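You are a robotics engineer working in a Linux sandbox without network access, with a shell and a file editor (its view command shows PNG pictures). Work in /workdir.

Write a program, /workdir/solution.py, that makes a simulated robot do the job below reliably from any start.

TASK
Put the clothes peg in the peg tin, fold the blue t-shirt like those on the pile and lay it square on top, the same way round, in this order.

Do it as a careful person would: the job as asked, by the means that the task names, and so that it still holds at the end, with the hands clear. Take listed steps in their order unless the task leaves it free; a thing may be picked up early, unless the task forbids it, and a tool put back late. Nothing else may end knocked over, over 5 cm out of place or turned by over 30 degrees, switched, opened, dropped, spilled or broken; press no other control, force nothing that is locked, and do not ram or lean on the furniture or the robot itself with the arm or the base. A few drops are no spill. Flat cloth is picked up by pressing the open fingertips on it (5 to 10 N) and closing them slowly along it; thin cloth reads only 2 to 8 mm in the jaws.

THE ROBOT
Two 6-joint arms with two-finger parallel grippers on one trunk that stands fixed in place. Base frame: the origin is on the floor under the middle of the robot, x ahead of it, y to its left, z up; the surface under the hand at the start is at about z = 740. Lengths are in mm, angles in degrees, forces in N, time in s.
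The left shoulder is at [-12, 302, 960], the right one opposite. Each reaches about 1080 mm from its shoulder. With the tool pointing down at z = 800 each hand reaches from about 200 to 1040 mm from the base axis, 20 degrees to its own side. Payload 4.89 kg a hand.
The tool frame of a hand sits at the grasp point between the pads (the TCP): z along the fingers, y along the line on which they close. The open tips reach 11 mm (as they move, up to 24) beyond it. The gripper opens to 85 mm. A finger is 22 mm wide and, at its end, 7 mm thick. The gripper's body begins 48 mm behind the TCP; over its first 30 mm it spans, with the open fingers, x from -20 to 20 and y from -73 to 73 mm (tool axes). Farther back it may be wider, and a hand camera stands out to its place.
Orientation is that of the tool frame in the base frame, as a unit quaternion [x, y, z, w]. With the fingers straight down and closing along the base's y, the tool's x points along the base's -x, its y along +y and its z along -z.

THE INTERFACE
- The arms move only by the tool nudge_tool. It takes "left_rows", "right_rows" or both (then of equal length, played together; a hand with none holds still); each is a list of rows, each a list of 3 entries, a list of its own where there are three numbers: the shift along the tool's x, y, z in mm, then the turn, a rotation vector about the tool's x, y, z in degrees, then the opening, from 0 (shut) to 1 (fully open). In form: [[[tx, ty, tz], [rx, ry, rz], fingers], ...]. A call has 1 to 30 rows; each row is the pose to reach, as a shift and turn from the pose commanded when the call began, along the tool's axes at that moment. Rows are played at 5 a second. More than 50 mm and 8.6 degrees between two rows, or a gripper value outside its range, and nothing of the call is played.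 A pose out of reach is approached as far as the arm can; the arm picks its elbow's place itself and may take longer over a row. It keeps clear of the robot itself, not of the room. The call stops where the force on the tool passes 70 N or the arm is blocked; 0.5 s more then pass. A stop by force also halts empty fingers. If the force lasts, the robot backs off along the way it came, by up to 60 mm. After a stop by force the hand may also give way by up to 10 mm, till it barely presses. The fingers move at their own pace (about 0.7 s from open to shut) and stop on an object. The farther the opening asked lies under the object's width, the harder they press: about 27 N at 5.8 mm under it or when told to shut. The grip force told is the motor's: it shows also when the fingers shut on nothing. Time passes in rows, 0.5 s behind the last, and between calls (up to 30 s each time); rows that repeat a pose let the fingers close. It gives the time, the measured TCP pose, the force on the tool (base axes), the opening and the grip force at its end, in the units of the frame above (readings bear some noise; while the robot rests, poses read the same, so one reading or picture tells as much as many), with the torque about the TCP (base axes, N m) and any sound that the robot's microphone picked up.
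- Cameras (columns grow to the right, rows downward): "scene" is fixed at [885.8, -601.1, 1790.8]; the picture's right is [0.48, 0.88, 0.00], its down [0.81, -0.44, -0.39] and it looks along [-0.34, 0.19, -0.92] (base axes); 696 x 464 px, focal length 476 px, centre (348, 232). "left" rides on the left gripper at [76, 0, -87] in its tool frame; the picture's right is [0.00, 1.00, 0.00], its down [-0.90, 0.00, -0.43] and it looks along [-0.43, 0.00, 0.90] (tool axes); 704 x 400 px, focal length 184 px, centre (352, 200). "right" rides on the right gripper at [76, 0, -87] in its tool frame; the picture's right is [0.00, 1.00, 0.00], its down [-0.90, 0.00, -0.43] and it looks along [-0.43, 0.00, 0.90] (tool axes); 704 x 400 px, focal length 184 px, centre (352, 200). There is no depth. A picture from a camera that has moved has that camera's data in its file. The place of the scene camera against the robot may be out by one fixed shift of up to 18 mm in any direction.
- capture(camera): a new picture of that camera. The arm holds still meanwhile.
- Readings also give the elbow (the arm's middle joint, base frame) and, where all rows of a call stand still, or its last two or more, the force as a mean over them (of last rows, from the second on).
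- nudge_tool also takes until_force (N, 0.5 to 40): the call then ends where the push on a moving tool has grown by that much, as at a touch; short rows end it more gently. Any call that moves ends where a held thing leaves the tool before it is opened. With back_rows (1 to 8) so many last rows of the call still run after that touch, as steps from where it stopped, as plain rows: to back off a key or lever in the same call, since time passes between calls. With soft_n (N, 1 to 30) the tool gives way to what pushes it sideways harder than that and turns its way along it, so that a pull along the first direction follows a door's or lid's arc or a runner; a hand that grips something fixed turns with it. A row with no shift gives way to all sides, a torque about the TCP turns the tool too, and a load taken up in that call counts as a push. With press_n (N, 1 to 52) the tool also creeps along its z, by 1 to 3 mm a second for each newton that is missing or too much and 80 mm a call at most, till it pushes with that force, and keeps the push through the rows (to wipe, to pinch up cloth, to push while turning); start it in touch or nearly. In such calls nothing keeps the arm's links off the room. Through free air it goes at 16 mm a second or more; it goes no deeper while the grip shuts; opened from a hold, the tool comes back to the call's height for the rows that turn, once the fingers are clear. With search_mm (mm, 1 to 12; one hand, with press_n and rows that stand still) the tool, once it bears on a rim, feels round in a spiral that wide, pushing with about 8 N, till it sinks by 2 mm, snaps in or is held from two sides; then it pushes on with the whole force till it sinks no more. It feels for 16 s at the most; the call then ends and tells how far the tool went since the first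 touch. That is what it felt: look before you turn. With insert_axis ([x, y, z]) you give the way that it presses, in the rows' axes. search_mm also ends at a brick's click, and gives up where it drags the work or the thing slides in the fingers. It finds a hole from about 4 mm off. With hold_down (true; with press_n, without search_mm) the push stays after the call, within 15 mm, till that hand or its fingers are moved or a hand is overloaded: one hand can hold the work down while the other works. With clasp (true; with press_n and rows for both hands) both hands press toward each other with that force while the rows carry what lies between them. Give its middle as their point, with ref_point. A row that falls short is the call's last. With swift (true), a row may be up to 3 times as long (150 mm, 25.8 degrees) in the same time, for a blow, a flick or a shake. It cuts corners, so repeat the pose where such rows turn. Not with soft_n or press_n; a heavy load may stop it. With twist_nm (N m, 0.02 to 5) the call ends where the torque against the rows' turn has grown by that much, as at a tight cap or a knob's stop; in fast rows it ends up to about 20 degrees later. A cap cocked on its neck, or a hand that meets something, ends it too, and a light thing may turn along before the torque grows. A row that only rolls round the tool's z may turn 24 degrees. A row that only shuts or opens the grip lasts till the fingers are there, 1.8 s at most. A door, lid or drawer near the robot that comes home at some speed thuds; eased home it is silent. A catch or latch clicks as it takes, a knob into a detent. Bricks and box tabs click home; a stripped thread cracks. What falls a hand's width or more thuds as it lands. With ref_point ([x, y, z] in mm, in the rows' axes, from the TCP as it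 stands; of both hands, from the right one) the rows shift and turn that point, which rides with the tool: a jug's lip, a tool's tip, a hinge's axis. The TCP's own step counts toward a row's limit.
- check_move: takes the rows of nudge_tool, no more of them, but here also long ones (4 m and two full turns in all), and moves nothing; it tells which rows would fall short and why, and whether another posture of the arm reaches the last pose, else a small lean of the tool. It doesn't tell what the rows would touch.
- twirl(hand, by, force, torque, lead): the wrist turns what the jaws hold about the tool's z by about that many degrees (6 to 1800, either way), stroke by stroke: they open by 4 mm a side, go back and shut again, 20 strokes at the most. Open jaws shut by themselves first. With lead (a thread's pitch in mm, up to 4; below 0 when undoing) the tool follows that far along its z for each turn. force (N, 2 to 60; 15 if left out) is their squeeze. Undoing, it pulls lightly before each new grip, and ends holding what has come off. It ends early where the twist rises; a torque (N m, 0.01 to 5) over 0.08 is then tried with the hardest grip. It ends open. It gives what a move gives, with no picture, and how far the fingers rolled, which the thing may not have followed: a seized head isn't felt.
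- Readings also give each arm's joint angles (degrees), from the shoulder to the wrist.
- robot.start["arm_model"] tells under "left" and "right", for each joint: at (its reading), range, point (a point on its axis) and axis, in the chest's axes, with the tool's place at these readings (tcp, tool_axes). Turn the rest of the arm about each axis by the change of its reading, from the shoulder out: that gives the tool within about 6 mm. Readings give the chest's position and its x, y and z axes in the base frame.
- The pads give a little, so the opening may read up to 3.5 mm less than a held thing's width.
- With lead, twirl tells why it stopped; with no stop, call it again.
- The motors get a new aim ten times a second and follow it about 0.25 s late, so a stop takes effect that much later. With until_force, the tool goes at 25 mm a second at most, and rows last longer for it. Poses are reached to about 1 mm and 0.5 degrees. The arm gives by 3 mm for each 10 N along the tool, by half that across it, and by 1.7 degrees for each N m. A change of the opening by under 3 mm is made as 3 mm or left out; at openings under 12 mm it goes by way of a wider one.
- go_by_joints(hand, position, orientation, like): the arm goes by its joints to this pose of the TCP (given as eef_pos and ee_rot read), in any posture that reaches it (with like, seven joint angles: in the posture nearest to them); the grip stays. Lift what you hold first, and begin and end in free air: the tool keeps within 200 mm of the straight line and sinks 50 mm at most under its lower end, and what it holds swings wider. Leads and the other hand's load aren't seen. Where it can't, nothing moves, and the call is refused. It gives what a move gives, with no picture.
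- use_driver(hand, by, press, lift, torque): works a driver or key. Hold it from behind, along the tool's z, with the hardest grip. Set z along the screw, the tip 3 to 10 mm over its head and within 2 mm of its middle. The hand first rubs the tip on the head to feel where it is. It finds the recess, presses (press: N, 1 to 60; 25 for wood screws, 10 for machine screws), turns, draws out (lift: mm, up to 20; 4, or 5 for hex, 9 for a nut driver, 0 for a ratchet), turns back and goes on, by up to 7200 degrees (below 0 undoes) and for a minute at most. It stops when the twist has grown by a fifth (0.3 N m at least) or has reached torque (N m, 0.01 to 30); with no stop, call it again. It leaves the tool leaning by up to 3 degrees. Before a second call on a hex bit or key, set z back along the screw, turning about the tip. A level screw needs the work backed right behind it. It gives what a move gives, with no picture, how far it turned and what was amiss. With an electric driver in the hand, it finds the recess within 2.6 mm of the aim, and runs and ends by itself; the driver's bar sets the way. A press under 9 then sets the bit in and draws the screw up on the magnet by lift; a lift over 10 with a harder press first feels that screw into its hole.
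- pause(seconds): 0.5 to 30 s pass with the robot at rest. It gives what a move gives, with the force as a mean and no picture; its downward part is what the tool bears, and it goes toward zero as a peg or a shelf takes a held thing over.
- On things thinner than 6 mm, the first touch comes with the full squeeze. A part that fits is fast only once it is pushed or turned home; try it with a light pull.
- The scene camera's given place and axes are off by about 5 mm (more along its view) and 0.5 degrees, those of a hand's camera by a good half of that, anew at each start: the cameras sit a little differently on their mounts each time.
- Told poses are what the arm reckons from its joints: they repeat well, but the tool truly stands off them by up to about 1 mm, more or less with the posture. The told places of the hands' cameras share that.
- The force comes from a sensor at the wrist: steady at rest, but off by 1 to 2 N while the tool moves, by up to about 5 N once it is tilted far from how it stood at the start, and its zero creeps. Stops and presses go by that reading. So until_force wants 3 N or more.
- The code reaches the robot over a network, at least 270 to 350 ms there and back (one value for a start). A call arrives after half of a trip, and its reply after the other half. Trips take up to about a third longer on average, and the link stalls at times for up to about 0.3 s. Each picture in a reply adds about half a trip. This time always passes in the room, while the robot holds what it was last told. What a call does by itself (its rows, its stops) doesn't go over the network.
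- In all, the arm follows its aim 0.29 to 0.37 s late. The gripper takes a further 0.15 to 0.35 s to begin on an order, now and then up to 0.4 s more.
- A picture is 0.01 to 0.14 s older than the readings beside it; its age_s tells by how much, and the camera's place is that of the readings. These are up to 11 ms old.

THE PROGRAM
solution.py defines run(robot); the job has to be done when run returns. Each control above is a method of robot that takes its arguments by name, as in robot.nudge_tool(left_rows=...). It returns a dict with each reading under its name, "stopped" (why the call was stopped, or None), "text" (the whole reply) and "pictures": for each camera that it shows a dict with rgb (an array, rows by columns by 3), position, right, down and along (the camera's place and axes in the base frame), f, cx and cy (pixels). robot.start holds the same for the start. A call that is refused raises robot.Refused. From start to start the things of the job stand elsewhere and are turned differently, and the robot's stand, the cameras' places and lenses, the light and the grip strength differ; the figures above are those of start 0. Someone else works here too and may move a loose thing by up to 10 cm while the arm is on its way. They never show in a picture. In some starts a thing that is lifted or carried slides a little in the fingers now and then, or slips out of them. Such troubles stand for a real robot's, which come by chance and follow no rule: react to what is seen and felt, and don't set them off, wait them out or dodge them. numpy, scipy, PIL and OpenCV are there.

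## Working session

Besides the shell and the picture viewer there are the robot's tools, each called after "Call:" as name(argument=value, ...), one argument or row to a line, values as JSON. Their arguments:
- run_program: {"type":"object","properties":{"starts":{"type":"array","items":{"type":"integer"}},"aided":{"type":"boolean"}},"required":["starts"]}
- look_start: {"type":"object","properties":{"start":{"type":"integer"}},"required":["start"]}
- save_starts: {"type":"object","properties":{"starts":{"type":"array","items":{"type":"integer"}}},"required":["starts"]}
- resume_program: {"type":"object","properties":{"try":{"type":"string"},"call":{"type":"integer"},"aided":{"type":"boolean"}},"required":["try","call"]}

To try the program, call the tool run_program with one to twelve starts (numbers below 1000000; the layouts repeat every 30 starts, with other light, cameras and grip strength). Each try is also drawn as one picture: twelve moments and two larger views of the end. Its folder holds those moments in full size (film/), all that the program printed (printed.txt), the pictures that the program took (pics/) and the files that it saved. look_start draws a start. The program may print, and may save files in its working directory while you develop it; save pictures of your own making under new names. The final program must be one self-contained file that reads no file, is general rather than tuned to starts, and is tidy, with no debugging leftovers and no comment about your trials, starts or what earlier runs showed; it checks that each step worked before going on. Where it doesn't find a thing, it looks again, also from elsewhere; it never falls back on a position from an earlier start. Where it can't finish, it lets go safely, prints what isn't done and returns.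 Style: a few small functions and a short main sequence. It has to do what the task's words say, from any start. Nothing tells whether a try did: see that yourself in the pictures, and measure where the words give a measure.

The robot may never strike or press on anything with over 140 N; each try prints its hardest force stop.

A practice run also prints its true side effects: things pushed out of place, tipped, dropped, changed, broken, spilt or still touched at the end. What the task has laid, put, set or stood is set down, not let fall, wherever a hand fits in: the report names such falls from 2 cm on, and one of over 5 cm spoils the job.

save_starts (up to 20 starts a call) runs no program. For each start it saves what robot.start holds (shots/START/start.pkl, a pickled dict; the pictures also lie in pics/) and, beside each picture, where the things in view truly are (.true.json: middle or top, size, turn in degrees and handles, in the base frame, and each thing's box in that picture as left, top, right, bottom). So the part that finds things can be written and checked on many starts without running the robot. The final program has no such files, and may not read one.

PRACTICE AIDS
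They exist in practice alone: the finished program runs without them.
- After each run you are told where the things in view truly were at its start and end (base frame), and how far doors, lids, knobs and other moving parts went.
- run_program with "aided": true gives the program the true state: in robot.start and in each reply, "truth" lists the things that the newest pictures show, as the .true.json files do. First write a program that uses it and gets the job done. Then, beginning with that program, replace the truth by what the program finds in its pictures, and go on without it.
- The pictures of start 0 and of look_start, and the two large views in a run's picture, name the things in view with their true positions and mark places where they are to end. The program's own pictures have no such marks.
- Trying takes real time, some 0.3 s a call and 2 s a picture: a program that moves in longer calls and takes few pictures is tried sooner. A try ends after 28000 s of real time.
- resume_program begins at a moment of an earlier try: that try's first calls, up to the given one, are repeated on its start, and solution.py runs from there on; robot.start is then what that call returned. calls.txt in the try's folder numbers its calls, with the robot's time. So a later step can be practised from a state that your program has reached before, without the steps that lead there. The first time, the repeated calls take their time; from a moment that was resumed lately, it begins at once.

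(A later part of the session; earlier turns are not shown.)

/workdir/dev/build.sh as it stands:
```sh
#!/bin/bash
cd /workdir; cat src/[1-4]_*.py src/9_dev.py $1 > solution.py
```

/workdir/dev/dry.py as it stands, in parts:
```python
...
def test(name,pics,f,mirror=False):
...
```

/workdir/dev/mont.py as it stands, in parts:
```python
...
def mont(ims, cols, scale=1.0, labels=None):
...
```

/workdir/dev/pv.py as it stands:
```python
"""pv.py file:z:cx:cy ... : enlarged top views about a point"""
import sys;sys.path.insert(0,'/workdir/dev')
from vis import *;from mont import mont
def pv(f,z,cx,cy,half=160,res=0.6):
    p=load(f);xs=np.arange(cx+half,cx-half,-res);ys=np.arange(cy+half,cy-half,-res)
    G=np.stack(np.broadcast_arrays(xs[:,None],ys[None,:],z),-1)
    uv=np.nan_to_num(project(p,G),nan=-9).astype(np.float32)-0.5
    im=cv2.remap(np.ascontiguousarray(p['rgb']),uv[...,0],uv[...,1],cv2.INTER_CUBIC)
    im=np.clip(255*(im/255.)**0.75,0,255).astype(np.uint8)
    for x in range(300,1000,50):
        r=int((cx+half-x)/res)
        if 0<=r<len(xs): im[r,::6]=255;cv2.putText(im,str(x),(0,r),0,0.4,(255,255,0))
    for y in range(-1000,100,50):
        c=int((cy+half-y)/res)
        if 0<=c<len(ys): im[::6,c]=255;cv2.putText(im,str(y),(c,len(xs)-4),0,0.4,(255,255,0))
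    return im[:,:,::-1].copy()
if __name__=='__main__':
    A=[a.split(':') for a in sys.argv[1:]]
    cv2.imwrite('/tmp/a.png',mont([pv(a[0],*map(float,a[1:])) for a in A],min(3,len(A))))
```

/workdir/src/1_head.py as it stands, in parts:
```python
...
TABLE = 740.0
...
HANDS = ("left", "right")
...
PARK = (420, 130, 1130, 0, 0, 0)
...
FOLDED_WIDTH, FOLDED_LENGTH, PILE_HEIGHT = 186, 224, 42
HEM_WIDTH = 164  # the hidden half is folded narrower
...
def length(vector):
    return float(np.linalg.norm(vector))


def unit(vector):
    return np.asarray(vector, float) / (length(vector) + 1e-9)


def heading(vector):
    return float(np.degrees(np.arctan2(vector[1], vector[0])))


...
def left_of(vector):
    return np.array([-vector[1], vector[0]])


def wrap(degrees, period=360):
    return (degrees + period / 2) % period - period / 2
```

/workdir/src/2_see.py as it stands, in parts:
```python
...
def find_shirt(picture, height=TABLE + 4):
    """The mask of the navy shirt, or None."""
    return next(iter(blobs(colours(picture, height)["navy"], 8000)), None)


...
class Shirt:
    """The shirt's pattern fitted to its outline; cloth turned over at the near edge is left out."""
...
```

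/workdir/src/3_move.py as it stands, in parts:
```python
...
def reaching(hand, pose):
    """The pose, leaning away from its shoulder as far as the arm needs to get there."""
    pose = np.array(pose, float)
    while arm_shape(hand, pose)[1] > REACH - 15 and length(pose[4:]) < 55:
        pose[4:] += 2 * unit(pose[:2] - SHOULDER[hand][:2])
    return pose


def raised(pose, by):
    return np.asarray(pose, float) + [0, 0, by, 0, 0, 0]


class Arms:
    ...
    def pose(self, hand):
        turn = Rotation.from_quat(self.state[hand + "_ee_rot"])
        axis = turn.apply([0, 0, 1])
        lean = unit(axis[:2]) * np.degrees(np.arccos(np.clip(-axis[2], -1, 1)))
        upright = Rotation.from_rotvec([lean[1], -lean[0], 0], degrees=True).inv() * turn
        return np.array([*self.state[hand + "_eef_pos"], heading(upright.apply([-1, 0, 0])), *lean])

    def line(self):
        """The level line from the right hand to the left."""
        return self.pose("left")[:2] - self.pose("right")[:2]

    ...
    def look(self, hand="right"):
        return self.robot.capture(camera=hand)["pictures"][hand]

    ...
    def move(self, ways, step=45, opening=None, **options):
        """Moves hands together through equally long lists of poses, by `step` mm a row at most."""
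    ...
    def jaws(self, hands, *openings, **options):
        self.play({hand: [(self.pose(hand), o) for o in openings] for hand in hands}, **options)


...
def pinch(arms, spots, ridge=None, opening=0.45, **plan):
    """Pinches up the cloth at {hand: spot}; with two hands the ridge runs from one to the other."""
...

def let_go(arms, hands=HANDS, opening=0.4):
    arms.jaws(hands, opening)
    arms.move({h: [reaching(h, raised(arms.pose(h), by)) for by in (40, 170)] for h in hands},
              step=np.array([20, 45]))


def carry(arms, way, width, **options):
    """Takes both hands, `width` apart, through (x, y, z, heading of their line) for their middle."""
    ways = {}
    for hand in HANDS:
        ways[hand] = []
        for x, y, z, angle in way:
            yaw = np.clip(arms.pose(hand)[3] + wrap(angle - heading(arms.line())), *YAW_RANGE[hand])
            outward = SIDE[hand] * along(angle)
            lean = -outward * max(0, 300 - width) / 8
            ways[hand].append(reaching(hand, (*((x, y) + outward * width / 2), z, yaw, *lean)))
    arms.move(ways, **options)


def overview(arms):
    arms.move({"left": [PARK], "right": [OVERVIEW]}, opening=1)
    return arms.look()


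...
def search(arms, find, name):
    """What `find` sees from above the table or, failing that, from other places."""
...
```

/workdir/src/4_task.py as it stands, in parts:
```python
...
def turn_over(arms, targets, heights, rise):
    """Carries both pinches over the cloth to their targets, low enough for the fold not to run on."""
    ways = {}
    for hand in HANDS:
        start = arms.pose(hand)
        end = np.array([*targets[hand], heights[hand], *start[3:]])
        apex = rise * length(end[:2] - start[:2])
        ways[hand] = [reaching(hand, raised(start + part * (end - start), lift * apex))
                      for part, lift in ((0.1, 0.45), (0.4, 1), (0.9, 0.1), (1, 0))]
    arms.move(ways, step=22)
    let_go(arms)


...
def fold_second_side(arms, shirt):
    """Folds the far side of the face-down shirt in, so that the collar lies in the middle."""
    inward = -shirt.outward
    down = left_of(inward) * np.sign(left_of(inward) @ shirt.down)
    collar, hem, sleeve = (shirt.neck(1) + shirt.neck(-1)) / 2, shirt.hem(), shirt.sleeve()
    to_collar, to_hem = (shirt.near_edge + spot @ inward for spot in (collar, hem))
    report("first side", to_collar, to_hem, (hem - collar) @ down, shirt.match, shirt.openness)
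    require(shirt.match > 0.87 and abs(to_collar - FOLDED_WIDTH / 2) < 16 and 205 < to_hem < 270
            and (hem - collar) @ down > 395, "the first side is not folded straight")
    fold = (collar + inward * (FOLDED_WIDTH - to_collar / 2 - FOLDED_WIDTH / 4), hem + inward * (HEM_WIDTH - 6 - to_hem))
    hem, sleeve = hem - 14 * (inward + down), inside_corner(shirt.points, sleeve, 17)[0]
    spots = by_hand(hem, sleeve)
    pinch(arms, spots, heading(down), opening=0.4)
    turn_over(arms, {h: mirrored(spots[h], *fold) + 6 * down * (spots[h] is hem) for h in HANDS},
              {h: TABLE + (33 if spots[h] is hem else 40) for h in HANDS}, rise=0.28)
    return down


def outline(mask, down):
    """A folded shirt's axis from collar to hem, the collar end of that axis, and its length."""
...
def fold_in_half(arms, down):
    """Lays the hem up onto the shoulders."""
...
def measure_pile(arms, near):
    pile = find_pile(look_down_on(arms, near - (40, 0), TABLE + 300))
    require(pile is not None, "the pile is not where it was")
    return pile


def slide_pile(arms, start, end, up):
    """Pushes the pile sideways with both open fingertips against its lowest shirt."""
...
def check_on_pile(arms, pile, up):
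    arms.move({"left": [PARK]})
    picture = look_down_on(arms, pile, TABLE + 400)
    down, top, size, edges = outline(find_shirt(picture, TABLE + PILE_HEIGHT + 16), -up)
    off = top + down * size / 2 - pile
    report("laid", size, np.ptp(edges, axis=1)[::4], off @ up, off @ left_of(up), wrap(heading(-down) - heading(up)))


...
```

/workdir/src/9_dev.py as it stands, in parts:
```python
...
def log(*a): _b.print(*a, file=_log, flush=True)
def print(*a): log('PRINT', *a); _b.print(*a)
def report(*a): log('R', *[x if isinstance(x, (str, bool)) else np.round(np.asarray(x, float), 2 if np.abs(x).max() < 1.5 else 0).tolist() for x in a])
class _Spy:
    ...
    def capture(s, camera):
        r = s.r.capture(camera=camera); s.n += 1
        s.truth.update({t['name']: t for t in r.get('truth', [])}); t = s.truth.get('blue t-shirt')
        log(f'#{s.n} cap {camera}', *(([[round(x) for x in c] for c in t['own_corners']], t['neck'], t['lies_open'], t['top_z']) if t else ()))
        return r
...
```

View /tmp/a.png

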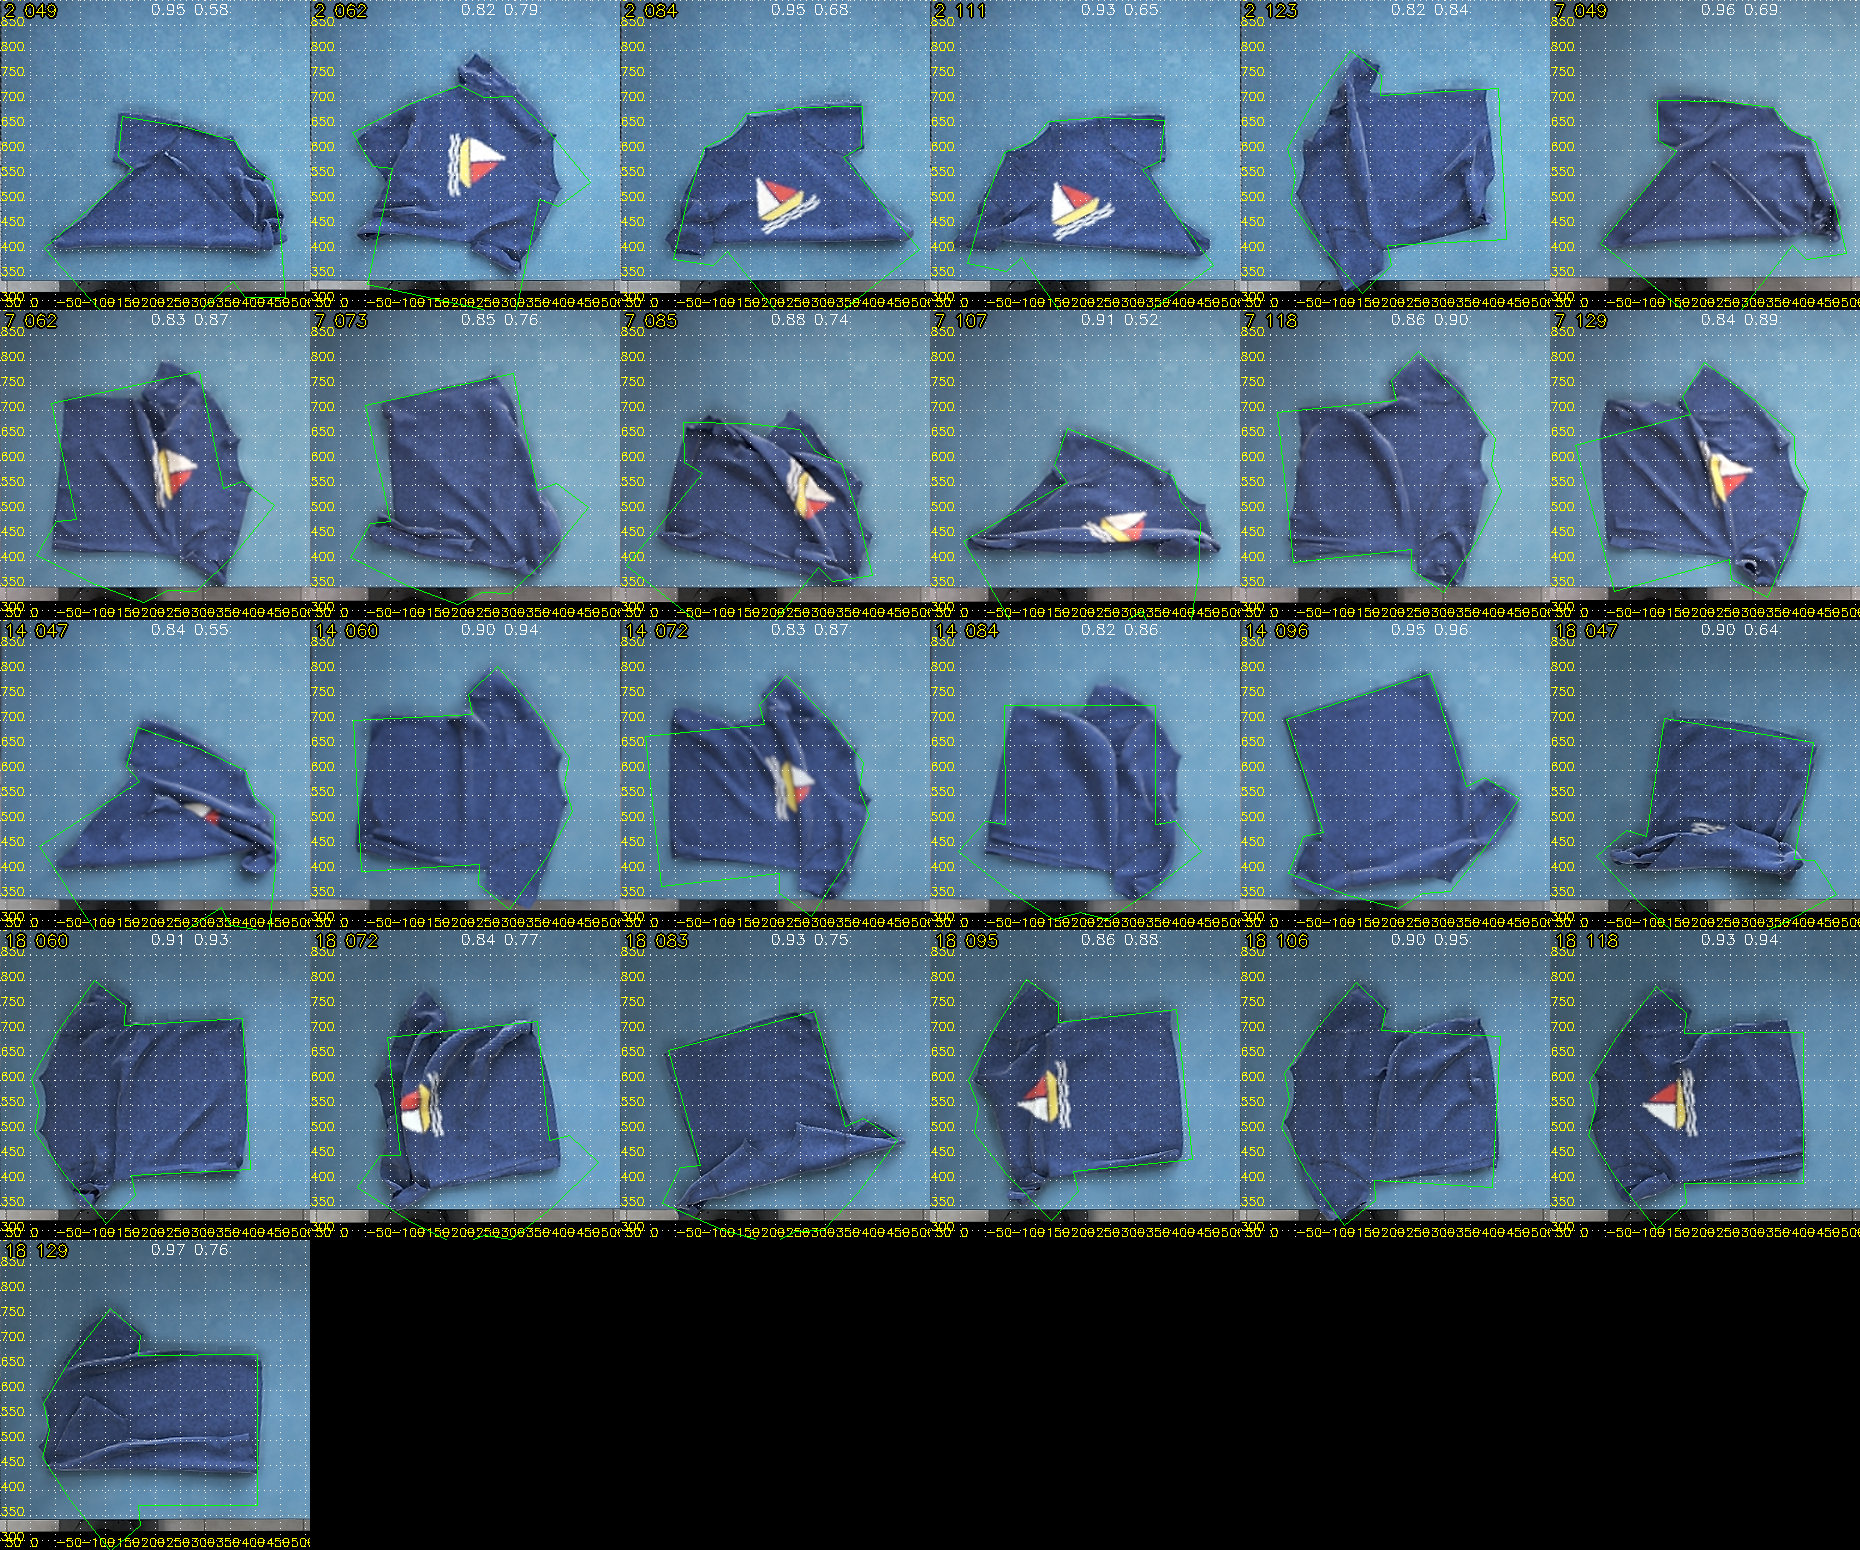

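```bash
cd /workdir && ls runs/017_start10 runs/017_start10/film; cat runs/017_start10/log.txt | tail -32 | cut -c1-200
```

```text
runs/017_start10:
calls.txt
film
film.png
log.txt
pics
printed.txt
solution.py

runs/017_start10/film:
00_0s.png
01_17s.png
02_42s.png
03_66s.png
04_87s.png
05_112s.png
06_135s.png
07_166s.png
08_200s.png
09_251s.png
10_295s.png
11_334s.png
#96 [1248 t=251] let_go<turn_over l [439, -52, 954, -15, 21, -6] F[0, -1, -1] g34.6/0 r [554, -56, 954, 5, -22, -2] F[-1, 0, -1] g34.6/0 gap45/106 
#97 [1253 t=253] overview<search l [420, 129, 1130, 0, 0, 0] F[0, -1, -1] g85.1/0 r [620, -280, 1214, 0, 0, 0] F[0, 0, 0] g85.1/0 gap313/262 
#98 cap right [[519, -29, 752], [484, -30, 762], [566, -84, 750], [468, -66, 756]] [500.0, 2.0, 743.0] 0.25 787.0
#99 [1257 t=258] look_down_on<measure_pile r [531, -797, 1039, 0, 0, 0] F[0, 0, 0] g85.1/0 gap580/263 
#100 cap right [[519, -29, 752], [484, -30, 762], [566, -84, 750], [468, -66, 756]] [500.0, 2.0, 743.0] 0.25 787.0
#101 [1265 t=265] slide_pile<put_shirt_on_pile r [503, -820, 762, 93, -1, 15] F[0, -1, 2] g85.1/0 gap678/263 
#102 [1274 t=270] slide_pile<put_shirt_on_pile r [502, -546, 761, 93, -1, 15] F[0, -1, 1] g85.1/0 gap573/262 
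#103 [1276 t=273] slide_pile<put_shirt_on_pile r [502, -575, 960, 94, -1, 15] F[0, 0, 0] g85.1/0 gap535/262 
#104 [1279 t=276] look_down_on<measure_pile r [532, -440, 1041, 0, 0, 0] F[0, 0, 0] g85.1/0 gap418/263 
#105 cap right [[519, -29, 752], [484, -30, 762], [566, -84, 750], [468, -66, 756]] [500.0, 2.0, 743.0] 0.25 787.0
#106 [1282 t=279] overview<pinch_packet l [420, 129, 1130, 0, 0, 0] F[0, -1, 0] g85.1/0 r [620, -281, 1214, 0, 0, 0] F[0, 0, 0] g85.1/0 gap314/262 
#107 cap right [[519, -29, 752], [484, -30, 762], [566, -84, 750], [468, -66, 756]] [500.0, 2.0, 743.0] 0.25 787.0
R packet 222.0 [170.0, 170.0, 168.0, 168.0, 170.0, 170.0, 168.0] -90.0
#108 [1295 t=284] pinch<pinch_packet l [564, -205, 772, 1, -12, 0] F[0, -1, 3] g38.4/1 r [436, -207, 774, 1, 22, 0] F[0, 0, 2] g38.1/0 gap37/105 
#109 [1356 t=288] pinch<pinch_packet l [564, -205, 773, 1, -12, 0] F[1, -2, 7] g7.7/14 r [436, -207, 773, 1, 22, 0] F[0, 1, 8] g6.1/14 gap36/105 
#110 [1450 t=295] carry<lay_on_pile l [631, -347, 1072, 90, 10, -34] F[1, 0, -1] g4.8/23 r [632, -476, 1073, 90, 0, 20] F[0, 1, 0] g3.8/24 gap80/187 
#111 [1484 t=296] carry<lay_on_pile l [633, -366, 1076, 95, 12, -35] F[1, 0, 0] g4.8/23 r [645, -497, 1076, 95, -2, 21] F[0, 1, 1] g3.8/24 gap87/197 
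#112 [1613 t=302] carry<lay_on_pile l [385, -389, 821, 95, 2, -21] F[3, 0, 4] g4.5/24 r [396, -520, 821, 95, -2, 21] F[2, 0, 5] g3.8/23 gap57/231 
#113 [1650 t=304] let_go<lay_on_pile l [385, -389, 821, 95, 2, -21] F[0, -2, 0] g34.6/0 r [396, -520, 820, 95, -2, 21] F[0, 0, 1] g33.9/0 gap57/232 
#114 [1664 t=306] let_go<lay_on_pile l [384, -388, 989, 95, 2, -21] F[0, -1, -1] g34.6/0 r [395, -520, 990, 95, -2, 20] F[0, 0, 0] g33.9/0 gap57/330 
#115 [1668 t=310] check_on_pile<put_shirt_on_pile l [420, 130, 1131, 0, 0, 0] F[1, -1, 0] g34.6/0 gap495/263 
#116 [1674 t=314] look_down_on<check_on_pile r [563, -446, 1140, 0, 0, 0] F[0, 0, 0] g33.9/0 gap431/263 
#117 cap right [[538, -358, 792], [559, -497, 783], [544, -385, 796], [542, -463, 783]] [597.0, -433.0, 776.0] 0.29 822.0
R laid 241.0 [197.0, 193.0, 193.0, 187.0, 179.0, 171.0, 167.0, 158.0] -0.44 6.0 -5.0
#118 [1712 t=321] slide_pile<put_shirt_on_pile r [482, -439, 763, -86, 1, -15] F[-1, 2, 2] g85.1/1 gap403/263 
#119 [1785 t=326] slide_pile<put_shirt_on_pile r [491, -691, 759, -86, 1, -15] F[0, 1, 0] g85.1/0 gap600/263 
#120 [1791 t=328] slide_pile<put_shirt_on_pile r [489, -661, 960, -86, 1, -15] F[0, 0, 0] g85.1/0 gap529/263 
#121 [1792 t=330] check_on_pile<put_shirt_on_pile l [420, 130, 1129, 0, 0, 0] F[0, -1, 1] g34.6/0 gap532/262 
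#122 [1795 t=333] look_down_on<check_on_pile r [574, -797, 1139, 0, 0, 0] F[0, 0, 0] g85.1/0 gap589/262 
#123 cap right [[561, -716, 792], [570, -856, 783], [565, -744, 796], [555, -821, 783]] [613.0, -796.0, 775.0] 0.29 821.0
R laid 240.0 [196.0, 193.0, 190.0, 184.0, 176.0, 168.0, 166.0, 155.0] 2.0 4.0 -8.0
PRINT Done.
```

View /workdir/runs/017_start10/film.png

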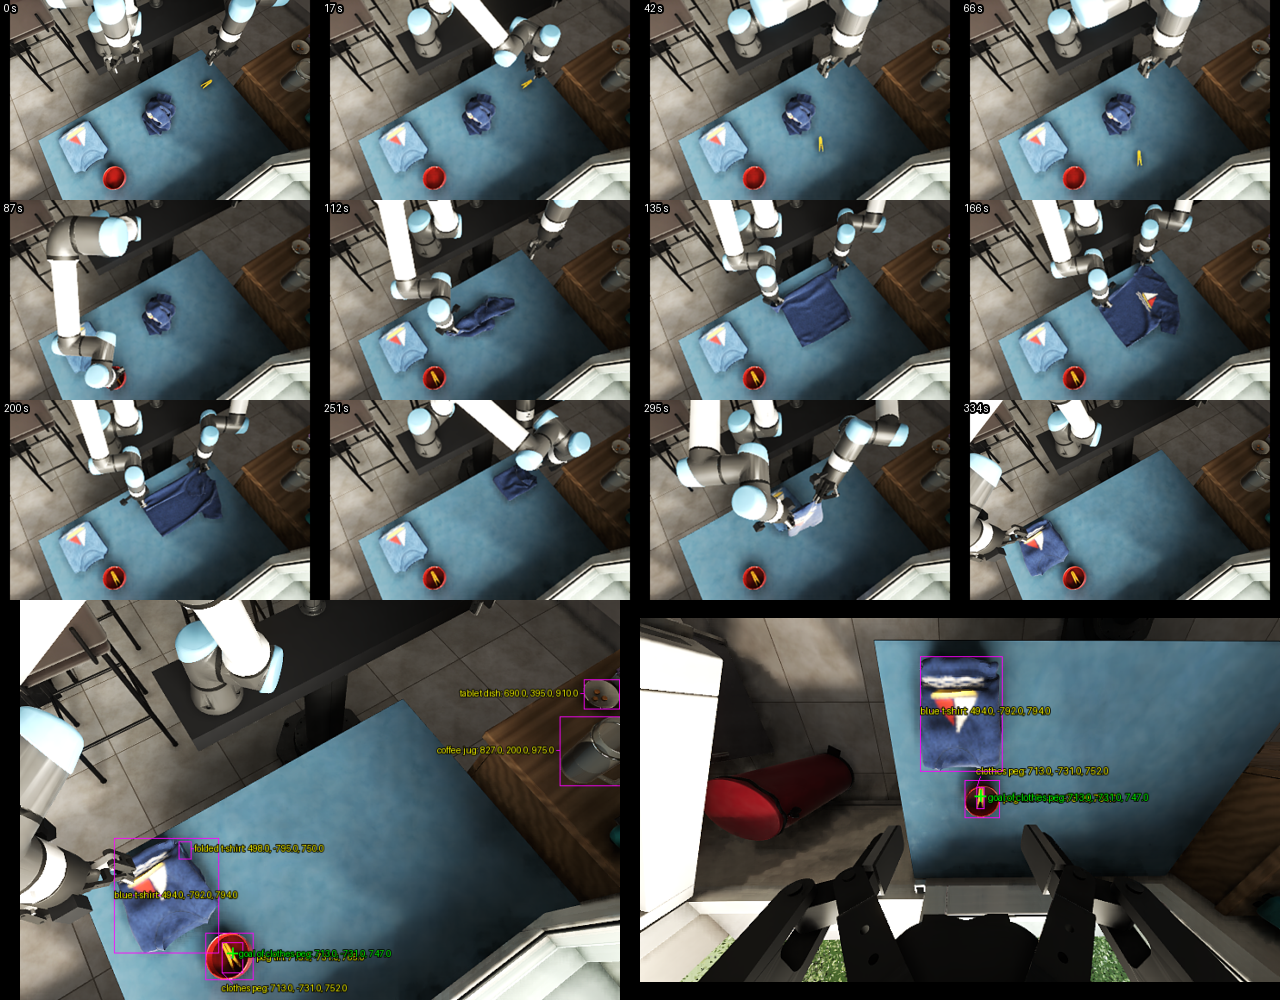

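```bash
cd /workdir && cat > dev/stages.py <<'E'
"""stages.py run starts: the pictures before the last first-side fold and after each fold"""
import sys,glob,re;sys.path.insert(0,'/workdir/dev')
from pv import *
ims=[];names=[]
for s in sys.argv[2].split(','):
    d=f'/workdir/runs/{sys.argv[1]}_start{s}';L=open(d+'/log.txt').read().split('\n')
    fs=sorted(f for f in glob.glob(d+'/pics/*.png') if '000_' not in f)
    k=-1;at={}
    for l in L:
        if ' cap ' in l: k+=1
        m=re.match(r'R (state|first|strip|packet)',l)
        if m and not(m[1]=='packet' and at.get('packet',-1)>at.get('strip',0)): at[m[1]]=k
    for n in('state','first','strip','packet'):
        if n in at: ims.append(pv(fs[at[n]],745,570,-235,265,1.25));names.append(s+' '+fs[at[n]][-13:-10])
        else: ims.append(ims[-1]*0);names.append('')
cv2.imwrite('/tmp/a.png',mont(ims,4,1,names))
E
python dev/stages.py 017 0,3,4,10 2>/dev/null
```

```text
(no output)
```

View /tmp/a.png

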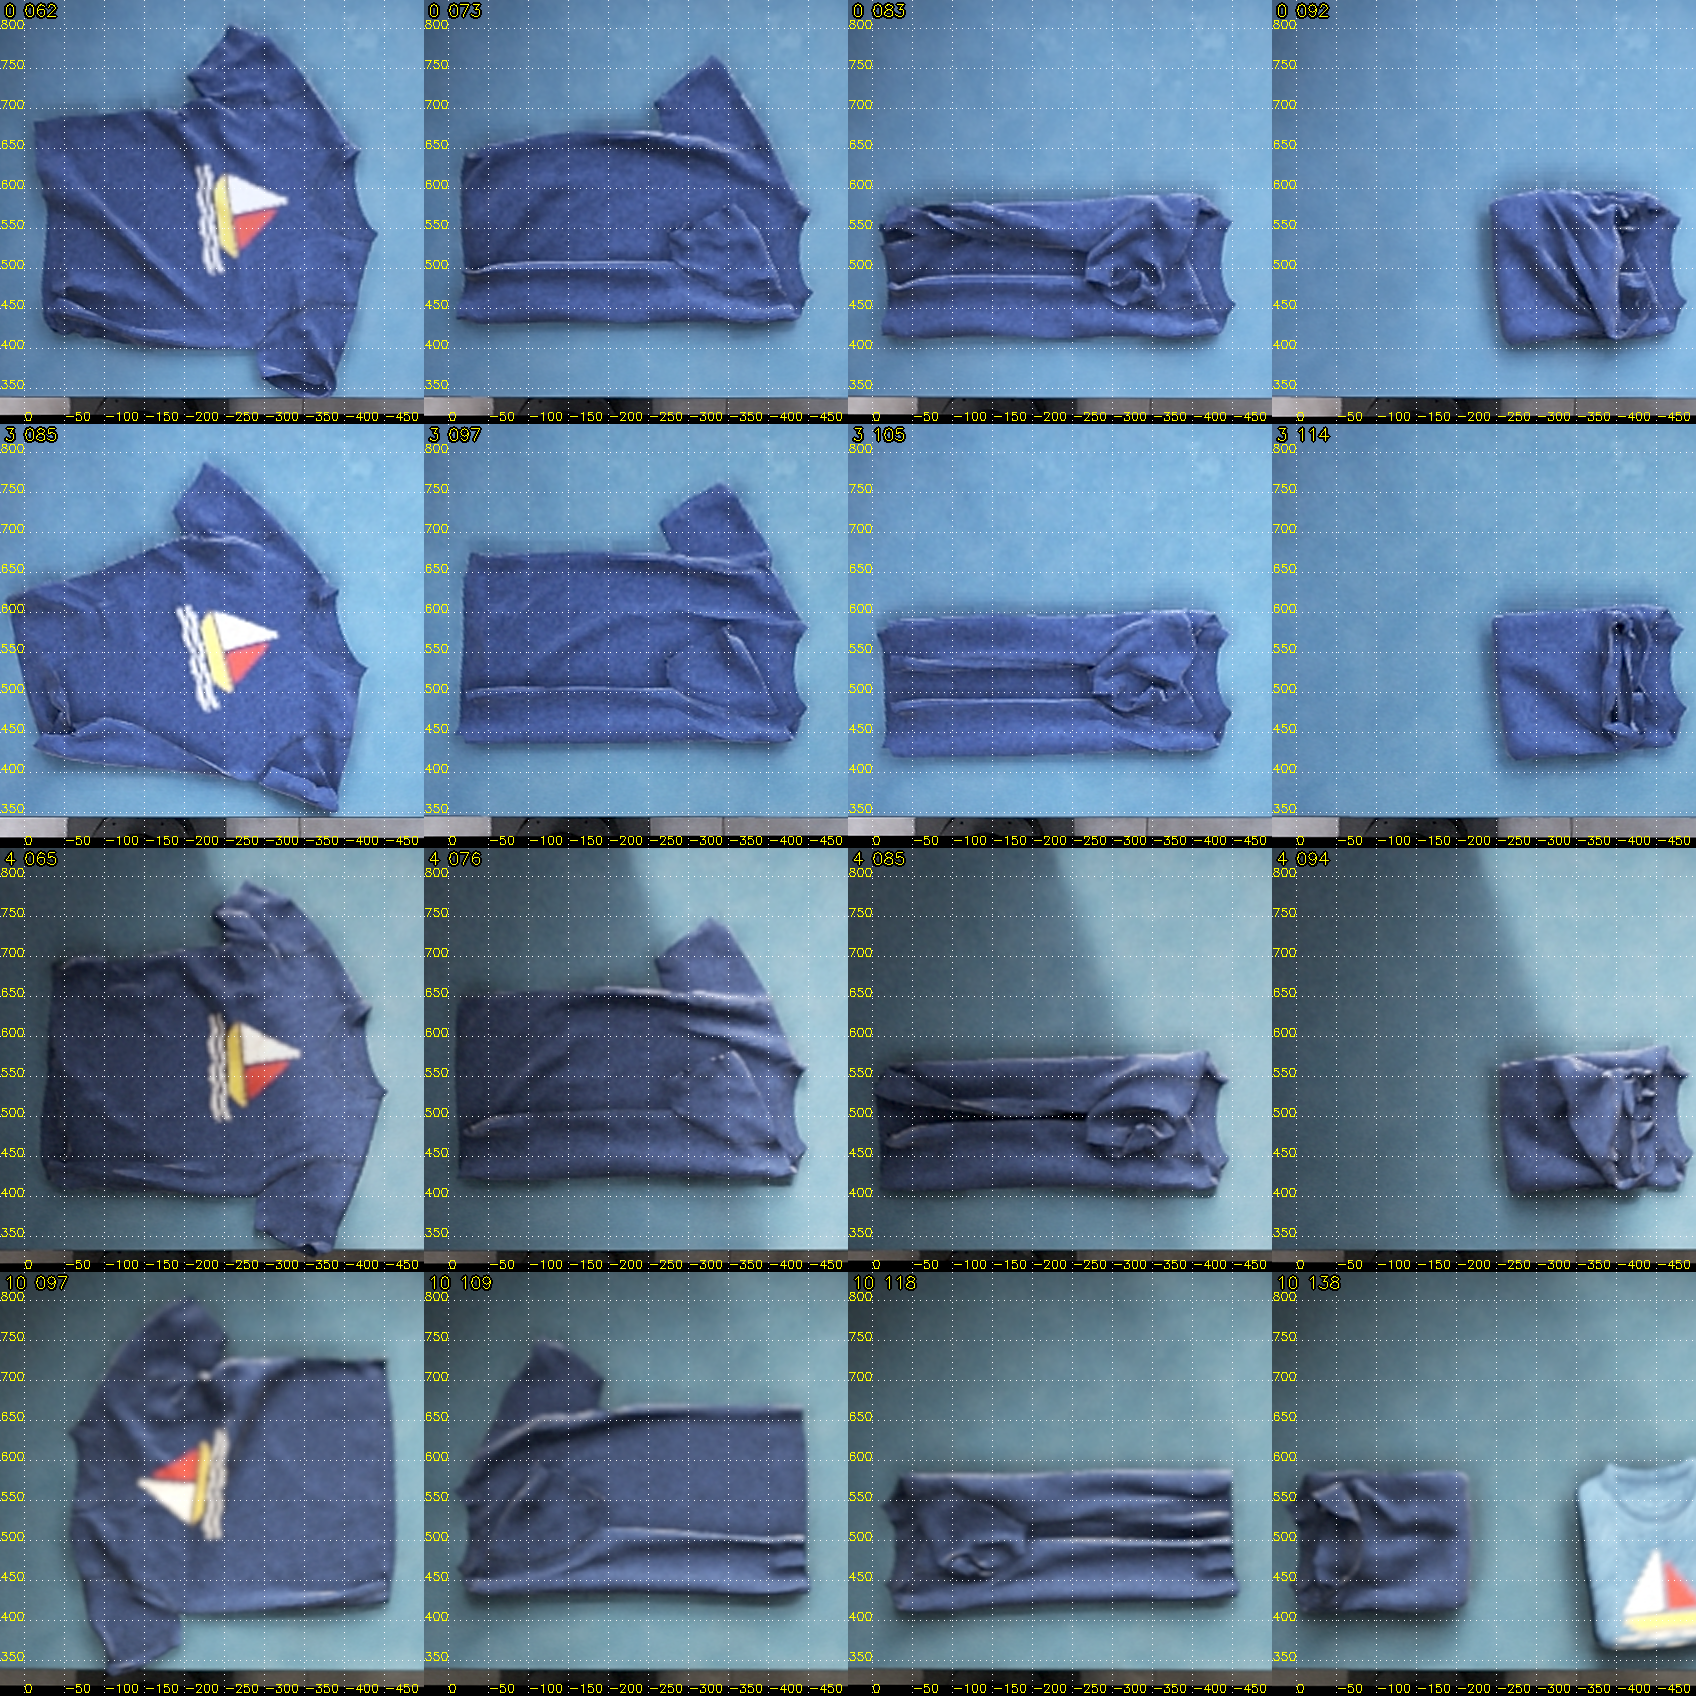

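```bash
cd /workdir && grep -n -E "cap|^R" runs/017_start10/log.txt | cut -c1-120 | sed -n 12,40p; sed -n 78,84p runs/017_start10/calls.txt | cut -c1-150; grep -E "^#(8[0-9]|9[0-6]) " runs/017_start10/log.txt | cut -c1-200
```

```text
33:#31 cap right [[634, -385, 741], [562, -393, 741], [506, -291, 741], [610, -466, 741]] [471.0, -366.0, 745.0] 0.21 85
35:#33 cap right [[634, -385, 741], [562, -393, 741], [506, -291, 741], [610, -466, 741]] [471.0, -366.0, 745.0] 0.21 85
37:#35 cap right [[634, -385, 741], [562, -393, 741], [506, -291, 741], [610, -466, 741]] [471.0, -366.0, 745.0] 0.21 85
38:#36 cap right [[634, -385, 741], [562, -393, 741], [506, -291, 741], [610, -466, 741]] [471.0, -366.0, 745.0] 0.21 85
40:#38 cap right [[634, -385, 741], [562, -393, 741], [506, -291, 741], [610, -466, 741]] [471.0, -366.0, 745.0] 0.21 85
42:#40 cap right [[634, -385, 741], [562, -393, 741], [506, -291, 741], [610, -466, 741]] [471.0, -366.0, 745.0] 0.21 85
47:#45 cap right [[634, -385, 741], [562, -393, 741], [506, -291, 741], [610, -466, 741]] [471.0, -366.0, 745.0] 0.21 85
53:#51 cap right [[634, -385, 741], [562, -393, 741], [506, -291, 741], [610, -466, 741]] [471.0, -366.0, 745.0] 0.21 85
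55:#53 cap right [[634, -385, 741], [562, -393, 741], [506, -291, 741], [610, -466, 741]] [471.0, -366.0, 745.0] 0.21 85
56:R state 0.61 0.19 False False -102.0
60:#57 cap left [[547, -247, 742], [643, -385, 742], [557, -556, 791], [577, -184, 748]] [588.0, -379.0, 779.0] 0.28 818
69:#66 cap right [[723, -173, 744], [712, -465, 742], [440, -500, 747], [421, -36, 745]] [510.0, -271.0, 742.0] 0.7 775.
70:R state 0.96 0.76 False False -3.0
79:#75 cap right [[443, -448, 748], [727, -447, 746], [786, -198, 741], [345, -100, 751]] [582.0, -60.0, 742.0] 0.9 774.
80:R state 0.9 0.99 True False -93.0
89:#84 cap right [[658, -437, 742], [508, -437, 751], [588, -103, 756], [746, -105, 752]] [520.0, -19.0, 744.0] 0.72 764
90:R first side 79.0 232.0 422.0 0.95 0.77
97:#91 cap right [[535, -436, 751], [505, -440, 751], [565, -109, 752], [473, -103, 768]] [500.0, -22.0, 743.0] 0.47 768
98:R strip 433.0 [170.0, 168.0, 162.0, 160.0, 160.0, 160.0, 160.0, 160.0] -88.0
105:#98 cap right [[519, -29, 752], [484, -30, 762], [566, -84, 750], [468, -66, 756]] [500.0, 2.0, 743.0] 0.25 787.0
107:#100 cap right [[519, -29, 752], [484, -30, 762], [566, -84, 750], [468, -66, 756]] [500.0, 2.0, 743.0] 0.25 787.0
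112:#105 cap right [[519, -29, 752], [484, -30, 762], [566, -84, 750], [468, -66, 756]] [500.0, 2.0, 743.0] 0.25 787.0
114:#107 cap right [[519, -29, 752], [484, -30, 762], [566, -84, 750], [468, -66, 756]] [500.0, 2.0, 743.0] 0.25 787.0
115:R packet 222.0 [170.0, 170.0, 168.0, 168.0, 170.0, 170.0, 168.0] -90.0
125:#117 cap right [[538, -358, 792], [559, -497, 783], [544, -385, 796], [542, -463, 783]] [597.0, -433.0, 776.0] 0.29 
126:R laid 241.0 [197.0, 193.0, 193.0, 187.0, 179.0, 171.0, 167.0, 158.0] -0.44 6.0 -5.0
132:#123 cap right [[561, -716, 792], [570, -856, 783], [565, -744, 796], [555, -821, 783]] [613.0, -796.0, 775.0] 0.29 
133:R laid 240.0 [196.0, 193.0, 190.0, 184.0, 176.0, 168.0, 166.0, 155.0] 2.0 4.0 -8.0
78 189.0 s nudge_tool
79 191.7 s nudge_tool
80 197.9 s nudge_tool
81 199.8 s nudge_tool
82 202.1 s nudge_tool
83 205.5 s nudge_tool
84 205.8 s capture
#80 [886 t=198] carry<spread l [449, -46, 774, 90, 0, 0] F[1, -1, 0] g3.8/9 r [450, -440, 774, 90, 0, 0] F[1, 0, 1] g4.5/6 gap237/118 
#81 [903 t=200] let_go<spread l [449, -46, 773, 90, 0, 0] F[0, 0, 0] g33.9/0 r [450, -439, 774, 90, 0, 0] F[0, 0, 0] g34.6/0 gap237/118 
#82 [915 t=202] let_go<spread l [448, -46, 943, 90, 0, 0] F[0, -1, -1] g33.9/0 r [450, -440, 944, 90, 0, 0] F[0, 0, -1] g34.6/0 gap238/152 
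#83 [918 t=206] overview<search l [421, 131, 1129, 0, 0, 0] F[0, -1, 0] g85.1/0 r [620, -281, 1213, 0, 0, 0] F[0, 0, 0] g84.8/0 gap318/261 
#84 cap right [[658, -437, 742], [508, -437, 751], [588, -103, 756], [746, -105, 752]] [520.0, -19.0, 744.0] 0.72 764.0
#85 [933 t=211] pinch<fold_second_side l [735, -122, 765, -90, 0, 0] F[0, -1, 2] g33.9/0 r [653, -422, 766, -90, 0, 0] F[0, 0, 2] g33.6/0 gap165/26 
#86 [1010 t=219] pinch<fold_second_side l [735, -122, 766, -90, 0, 0] F[-1, 1, 7] g3.8/18 r [653, -421, 767, -90, 0, 0] F[-1, 0, 7] g6.4/3 gap164/27 
#87 [1051 t=223] turn_over<fold_second_side l [480, -109, 776, -90, 0, 0] F[0, -1, 1] g3.8/18 r [534, -422, 770, -90, 0, 0] F[0, 0, 2] g3.2/24 gap170/100 
#88 [1069 t=225] let_go<turn_over l [480, -109, 776, -90, 0, 0] F[0, -1, 0] g33.9/0 r [534, -422, 770, -90, 0, 0] F[0, 0, 1] g33.9/0 gap170/101 
#89 [1080 t=227] let_go<turn_over l [479, -109, 946, -90, 0, 0] F[0, -1, 0] g33.9/0 r [533, -422, 940, -90, 0, 0] F[0, 0, 0] g33.9/0 gap170/165 
#90 [1082 t=231] overview<fold_in_half l [420, 129, 1130, 0, 0, 0] F[0, -1, 0] g85.1/0 r [620, -280, 1212, 0, 0, 0] F[-1, 0, 0] g85.1/0 gap312/262 
#91 cap right [[535, -436, 751], [505, -440, 751], [565, -109, 752], [473, -103, 768]] [500.0, -22.0, 743.0] 0.47 768.0
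#92 [1092 t=236] pinch<fold_in_half l [451, -441, 769, -15, 21, -6] F[-1, -1, 0] g38.4/0 r [566, -430, 769, 5, -22, -2] F[0, 0, 3] g38.7/0 gap43/264 
#93 [1131 t=241] pinch<fold_in_half l [453, -442, 769, -15, 22, -6] F[-1, 1, 6] g3.5/23 r [567, -430, 770, 5, -22, -2] F[-2, 1, 7] g4.5/24 gap44/263 
#94 [1205 t=246] turn_over<fold_in_half l [439, -53, 785, -15, 21, -6] F[0, -1, 0] g3.2/24 r [555, -56, 785, 5, -22, -2] F[-1, -1, 0] g4.5/24 gap45/46 
#95 [1227 t=248] let_go<turn_over l [439, -53, 784, -15, 21, -6] F[-1, -1, 0] g34.6/0 r [555, -56, 784, 5, -22, -2] F[-1, 0, 0] g33.9/0 gap45/46 
#96 [1248 t=251] let_go<turn_over l [439, -52, 954, -15, 21, -6] F[0, -1, -1] g34.6/0 r [554, -56, 954, 5, -22, -2] F[-1, 0, -1] g34.6/0 gap45/106 
```

```bash
cd /workdir && python - <<'E'
s=open('src/3_move.py').read()
a=s.index('def let_go(');b=s.index('def carry(')
s=s[:a]+'''def let_go(arms, hands=HANDS, opening=0.4, wipe=(0, 0)):
    """Opens the jaws and draws the hands up; on their way they can wipe the held edge down flat."""
    arms.jaws(hands, opening)
    ends = {h: arms.pose(h) + [*wipe, 0, 0, 0, 0] for h in hands}
    arms.move({h: [reaching(h, raised(ends[h], by)) for by in (0, 40, 170)] for h in hands},
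              step=np.array([12, 20, 45]))


'''+s[b:]
open('src/3_move.py','w').write(s)
s=open('src/4_task.py').read()
s=s.replace('''    arms.move(ways, step=22)
    let_go(arms)
''','''    arms.move(ways, step=22)
    let_go(arms, opening=0.2, wipe=40 * unit(end[:2] - start[:2]))
''')
open('src/4_task.py','w').write(s)
E
cat > dev/e1.py <<'E'

def side_view(arms, pile):
    arms.move({"left": [PARK]})
    arms.move({"right": [(pile[0]+76, pile[1]-230, 1000, 0,0,0),(pile[0]+76, pile[1]-230, 790, 0,0,0)]});arms.look()
    arms.move({"right": [(pile[0]+76, pile[1]-230, 1000, 0,0,0)]})

def lay_by_collar(arms, down, pile, up):
    mask = find_shirt(overview(arms), TABLE + 16)
    down, top, size, edges = outline(mask, down)
    report("packet", size, np.ptp(edges, axis=1)[::4], heading(down))
    half = np.ptp(edges, axis=1).mean() / 2 - 20
    spots = [top + 22 * down + side * half * left_of(down) for side in (1, -1)]
    angle = heading(up) + 90
    turn = wrap(heading(-up) - heading(down))
    pinch(arms, dict(zip(HANDS, spots[::-1])), ground=TABLE + 5, turn=turn)
    start, width = (arms.pose("left") + arms.pose("right"))[:2] / 2, length(arms.line()) + 4
    top = TABLE + PILE_HEIGHT + 24
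    end = pile + up * (size / 2 - 36)
    edge = pile - up * size / 2
    hung, before = start + 130 * down, edge - 15 * up
    carry(arms, [(*(start + 15 * down), TABLE + 90, angle - turn), (*hung, TABLE + 290, angle - turn),
                 (*((hung + before) / 2), top + 240, angle - turn / 2), (*before, top + 240, angle)], width, step=28)
    arms.look('left');arms.robot.capture('scene')
    carry(arms, [(*before, top + 195, angle), (*(end - 50 * up), top + 48, angle), (*end, top + 14, angle)],
          width, step=np.array([20, 22, 15]))
    let_go(arms, opening=0.2, wipe=40 * up)

def entry(arms):
    global FOLDED_LENGTH, HEM_WIDTH, FOLDED_WIDTH
    FOLDED_LENGTH=216;HEM_WIDTH=180;FOLDED_WIDTH=194-4
    down = fold_second_side(arms, Shirt(search(arms, find_shirt, "shirt")))
    FOLDED_WIDTH=186
    down = fold_in_half(arms, down)
    home, up = measure_pile(arms, search(arms, find_pile, "pile")[0])
    pile = np.array([min(home[0], 495), -360])
    slide_pile(arms, home, pile, up)
    pile, turned = measure_pile(arms, pile)
    lay_by_collar(arms, down, pile, turned)
    check_on_pile(arms, pile, turned)
    side_view(arms, pile)
E
dev/build.sh dev/e1.py; cat > /tmp/t.py <<'E'
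import sys;sys.path.insert(0,'/workdir/dev')
from dry import *
import dry,vis
fs=sorted(glob.glob(R+'017_start10/pics/*_right.png'));print([f[-13:-10] for f in fs])
P=['017_start10/pics/%s_right.png'%n for n in ['109','118']+[f[-13:-10] for f in fs[-6:]]]
test('e',P,entry)
E
python /tmp/t.py 2>&1 | tail -3;  cut -c1-190 /tmp/dry/log.txt | sed 's/F\[0, 0, 0\] //g; s/\[[0-9]* t=/[/' | grep -v ' cap '
```

```text
['000', '002', '005', '007', '008', '011', '014', '023', '025', '028', '029', '031', '039', '042', '044', '045', '048', '051', '057', '065', '067', '085', '097', '109', '118', '127', '129', '135', '138', '150', '157']
PRINT ['000', '002', '005', '007', '008', '011', '014', '023', '025', '028', '029', '031', '039', '042', '044', '045', '048', '051', '057', '065', '067', '085', '097', '109', '118', '127', '
===== e
#1 [2] overview<search l [420, 130, 1130, 0, 0, 0] g85.0/0 r [620, -280, 1213, 0, 0, 0] g85.0/0 gap314/262 
R first side 79.0 232.0 422.0 0.95 0.77
Traceback (most recent call last):
  File "/workdir/dev/dry.py", line 17, in test
    try: log('->',f(arms))
                  ~^^^^^^
  File "<string>", line 795, in entry
  File "<string>", line 544, in fold_second_side
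  File "<string>", line 43, in require
dry.Setback: the first side is not folded straight
```

```bash
cd /workdir && python - <<'E'
s=open('src/4_task.py').read()
s=s.replace("(collar + inward * (FOLDED_WIDTH - to_collar / 2 - FOLDED_WIDTH / 4), hem + inward * (HEM_WIDTH - 6 - to_hem))","(collar + inward * (0.75 * FOLDED_WIDTH + 8 - to_collar / 2), hem + inward * (HEM_WIDTH - to_hem))")
open('src/4_task.py','w').write(s)
E
sed -i 's/HEM_WIDTH=180;FOLDED_WIDTH=194-4/HEM_WIDTH=176/' dev/e1.py; dev/build.sh dev/e1.py; python /tmp/t.py >/dev/null 2>&1;  cut -c1-190 /tmp/dry/log.txt | sed 's/F\[0, 0, 0\] //g; s/\[[0-9]* t=/[/' | grep -v ' cap ' | tail -n +3
```

```text
#1 [2] overview<search l [420, 130, 1130, 0, 0, 0] g85.0/0 r [620, -280, 1213, 0, 0, 0] g85.0/0 gap314/262 
R first side 79.0 232.0 422.0 0.95 0.77
#3 [7] pinch<fold_second_side l [736, -122, 766, -90, 0, 0] g34.0/0 r [652, -422, 766, -90, 0, 0] g34.0/0 gap166/25 
#4 [9] pinch<fold_second_side l [736, -122, 766, -90, 0, 0] g4/25 r [652, -422, 766, -90, 0, 0] g4/25 gap166/25 
#5 [12] turn_over<fold_second_side l [500, -116, 780, -90, 0, 0] g4/25 r [569, -426, 773, -90, 0, 0] g4/25 gap171/92 
#6 [13] let_go<turn_over l [500, -116, 780, -90, 0, 0] g17.0/0 r [569, -426, 773, -90, 0, 0] g17.0/0 gap171/92 
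#7 [16] let_go<turn_over l [460, -118, 950, -90, 0, 0] g17.0/0 r [529, -428, 943, -90, 0, 0] g17.0/0 gap169/183 
#8 [19] overview<fold_in_half l [420, 130, 1130, 0, 0, 0] g85.0/0 r [620, -280, 1213, 0, 0, 0] g85.0/0 gap314/262 
R strip 433.0 [170.0, 168.0, 162.0, 160.0, 160.0, 160.0, 160.0, 160.0] -88.0
#10 [24] pinch<fold_in_half l [449, -441, 769, -15, 21, -6] g38.2/0 r [566, -431, 769, 5, -22, -2] g38.2/0 gap45/265 
#11 [26] pinch<fold_in_half l [449, -441, 769, -15, 21, -6] g4/25 r [566, -431, 769, 5, -22, -2] g4/25 gap45/265 
#12 [31] turn_over<fold_in_half l [438, -37, 788, -15, 21, -6] g4/25 r [554, -40, 788, 5, -22, -2] g4/25 gap46/29 
#13 [32] let_go<turn_over l [438, -37, 788, -15, 21, -6] g17.0/0 r [554, -40, 788, 5, -22, -2] g17.0/0 gap46/29 
#14 [35] let_go<turn_over l [437, 3, 958, -15, 21, -6] g17.0/0 r [553, 0, 958, 5, -22, -2] g17.0/0 gap46/66 
#15 [38] overview<search l [420, 130, 1130, 0, 0, 0] g85.0/0 r [620, -280, 1213, 0, 0, 0] g85.0/0 gap314/262 
#17 [41] look_down_on<measure_pile r [533, -797, 1040, 0, 0, 0] g85.0/0 gap581/262 
#19 [48] slide_pile<entry r [505, -820, 761, 93, -1, 15] g85.0/0 gap679/262 
#20 [54] slide_pile<entry r [502, -466, 761, 94, -1, 15] g85.0/0 gap509/262 
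#21 [56] slide_pile<entry r [503, -496, 960, 94, -1, 15] g85.0/0 gap506/262 
#22 [60] look_down_on<measure_pile r [531, -360, 1040, 0, 0, 0] g85.0/0 gap356/262 
#24 [61] overview<lay_by_collar l [420, 130, 1130, 0, 0, 0] g85.0/0 r [620, -280, 1213, 0, 0, 0] g85.0/0 gap314/262 
R packet 222.0 [170.0, 170.0, 168.0, 168.0, 170.0, 170.0, 168.0] -90.0
#26 [65] pinch<lay_by_collar l [434, -18, 771, 0, 0, 0] g38.2/0 r [563, -18, 775, -20, -32, 12] g38.2/0 gap43/21 
#27 [67] pinch<lay_by_collar l [434, -18, 771, 0, 0, 0] g4/25 r [563, -18, 775, -20, -32, 12] g4/25 gap43/21 
#28 [73] carry<lay_by_collar l [355, -390, 1046, -85, 2, -21] g4/25 r [367, -523, 1046, -105, -2, 21] g4/25 gap65/382 
#31 [78] carry<lay_by_collar l [555, -372, 820, -85, 2, -21] g4/25 r [567, -505, 820, -105, -2, 21] g4/25 gap65/149 
#32 [79] let_go<lay_by_collar l [555, -372, 820, -85, 2, -21] g17.0/0 r [567, -505, 820, -105, -2, 21] g17.0/0 gap65/149 
#33 [81] let_go<lay_by_collar l [595, -369, 990, -85, 5, -26] g17.0/0 r [607, -502, 990, -105, -2, 21] g17.0/0 gap72/216 
#34 [85] check_on_pile<entry l [420, 130, 1130, 0, 0, 0] g17.0/0 gap540/262 
#35 [89] look_down_on<check_on_pile r [562, -445, 1140, 0, 0, 0] g17.0/0 gap432/262 
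R laid 237.0 [195.0, 193.0, 189.0, 181.0, 173.0, 166.0, 165.0] -19.0 -348.0 -10.0
#37 [90] side_view<entry l [420, 130, 1130, 0, 0, 0] g17.0/0 gap432/262 
#38 [93] side_view<entry r [562, -675, 790, 0, 0, 0] g17.0/0 gap597/262 
#40 [94] side_view<entry r [562, -675, 1000, 0, 0, 0] g17.0/0 gap553/262 
-> None
```

```bash
cd /workdir && sed -i 's/wipe=40 \* unit(end/wipe=32 * unit(end/' src/4_task.py && dev/build.sh dev/e1.py
```

```text
(no output)
```

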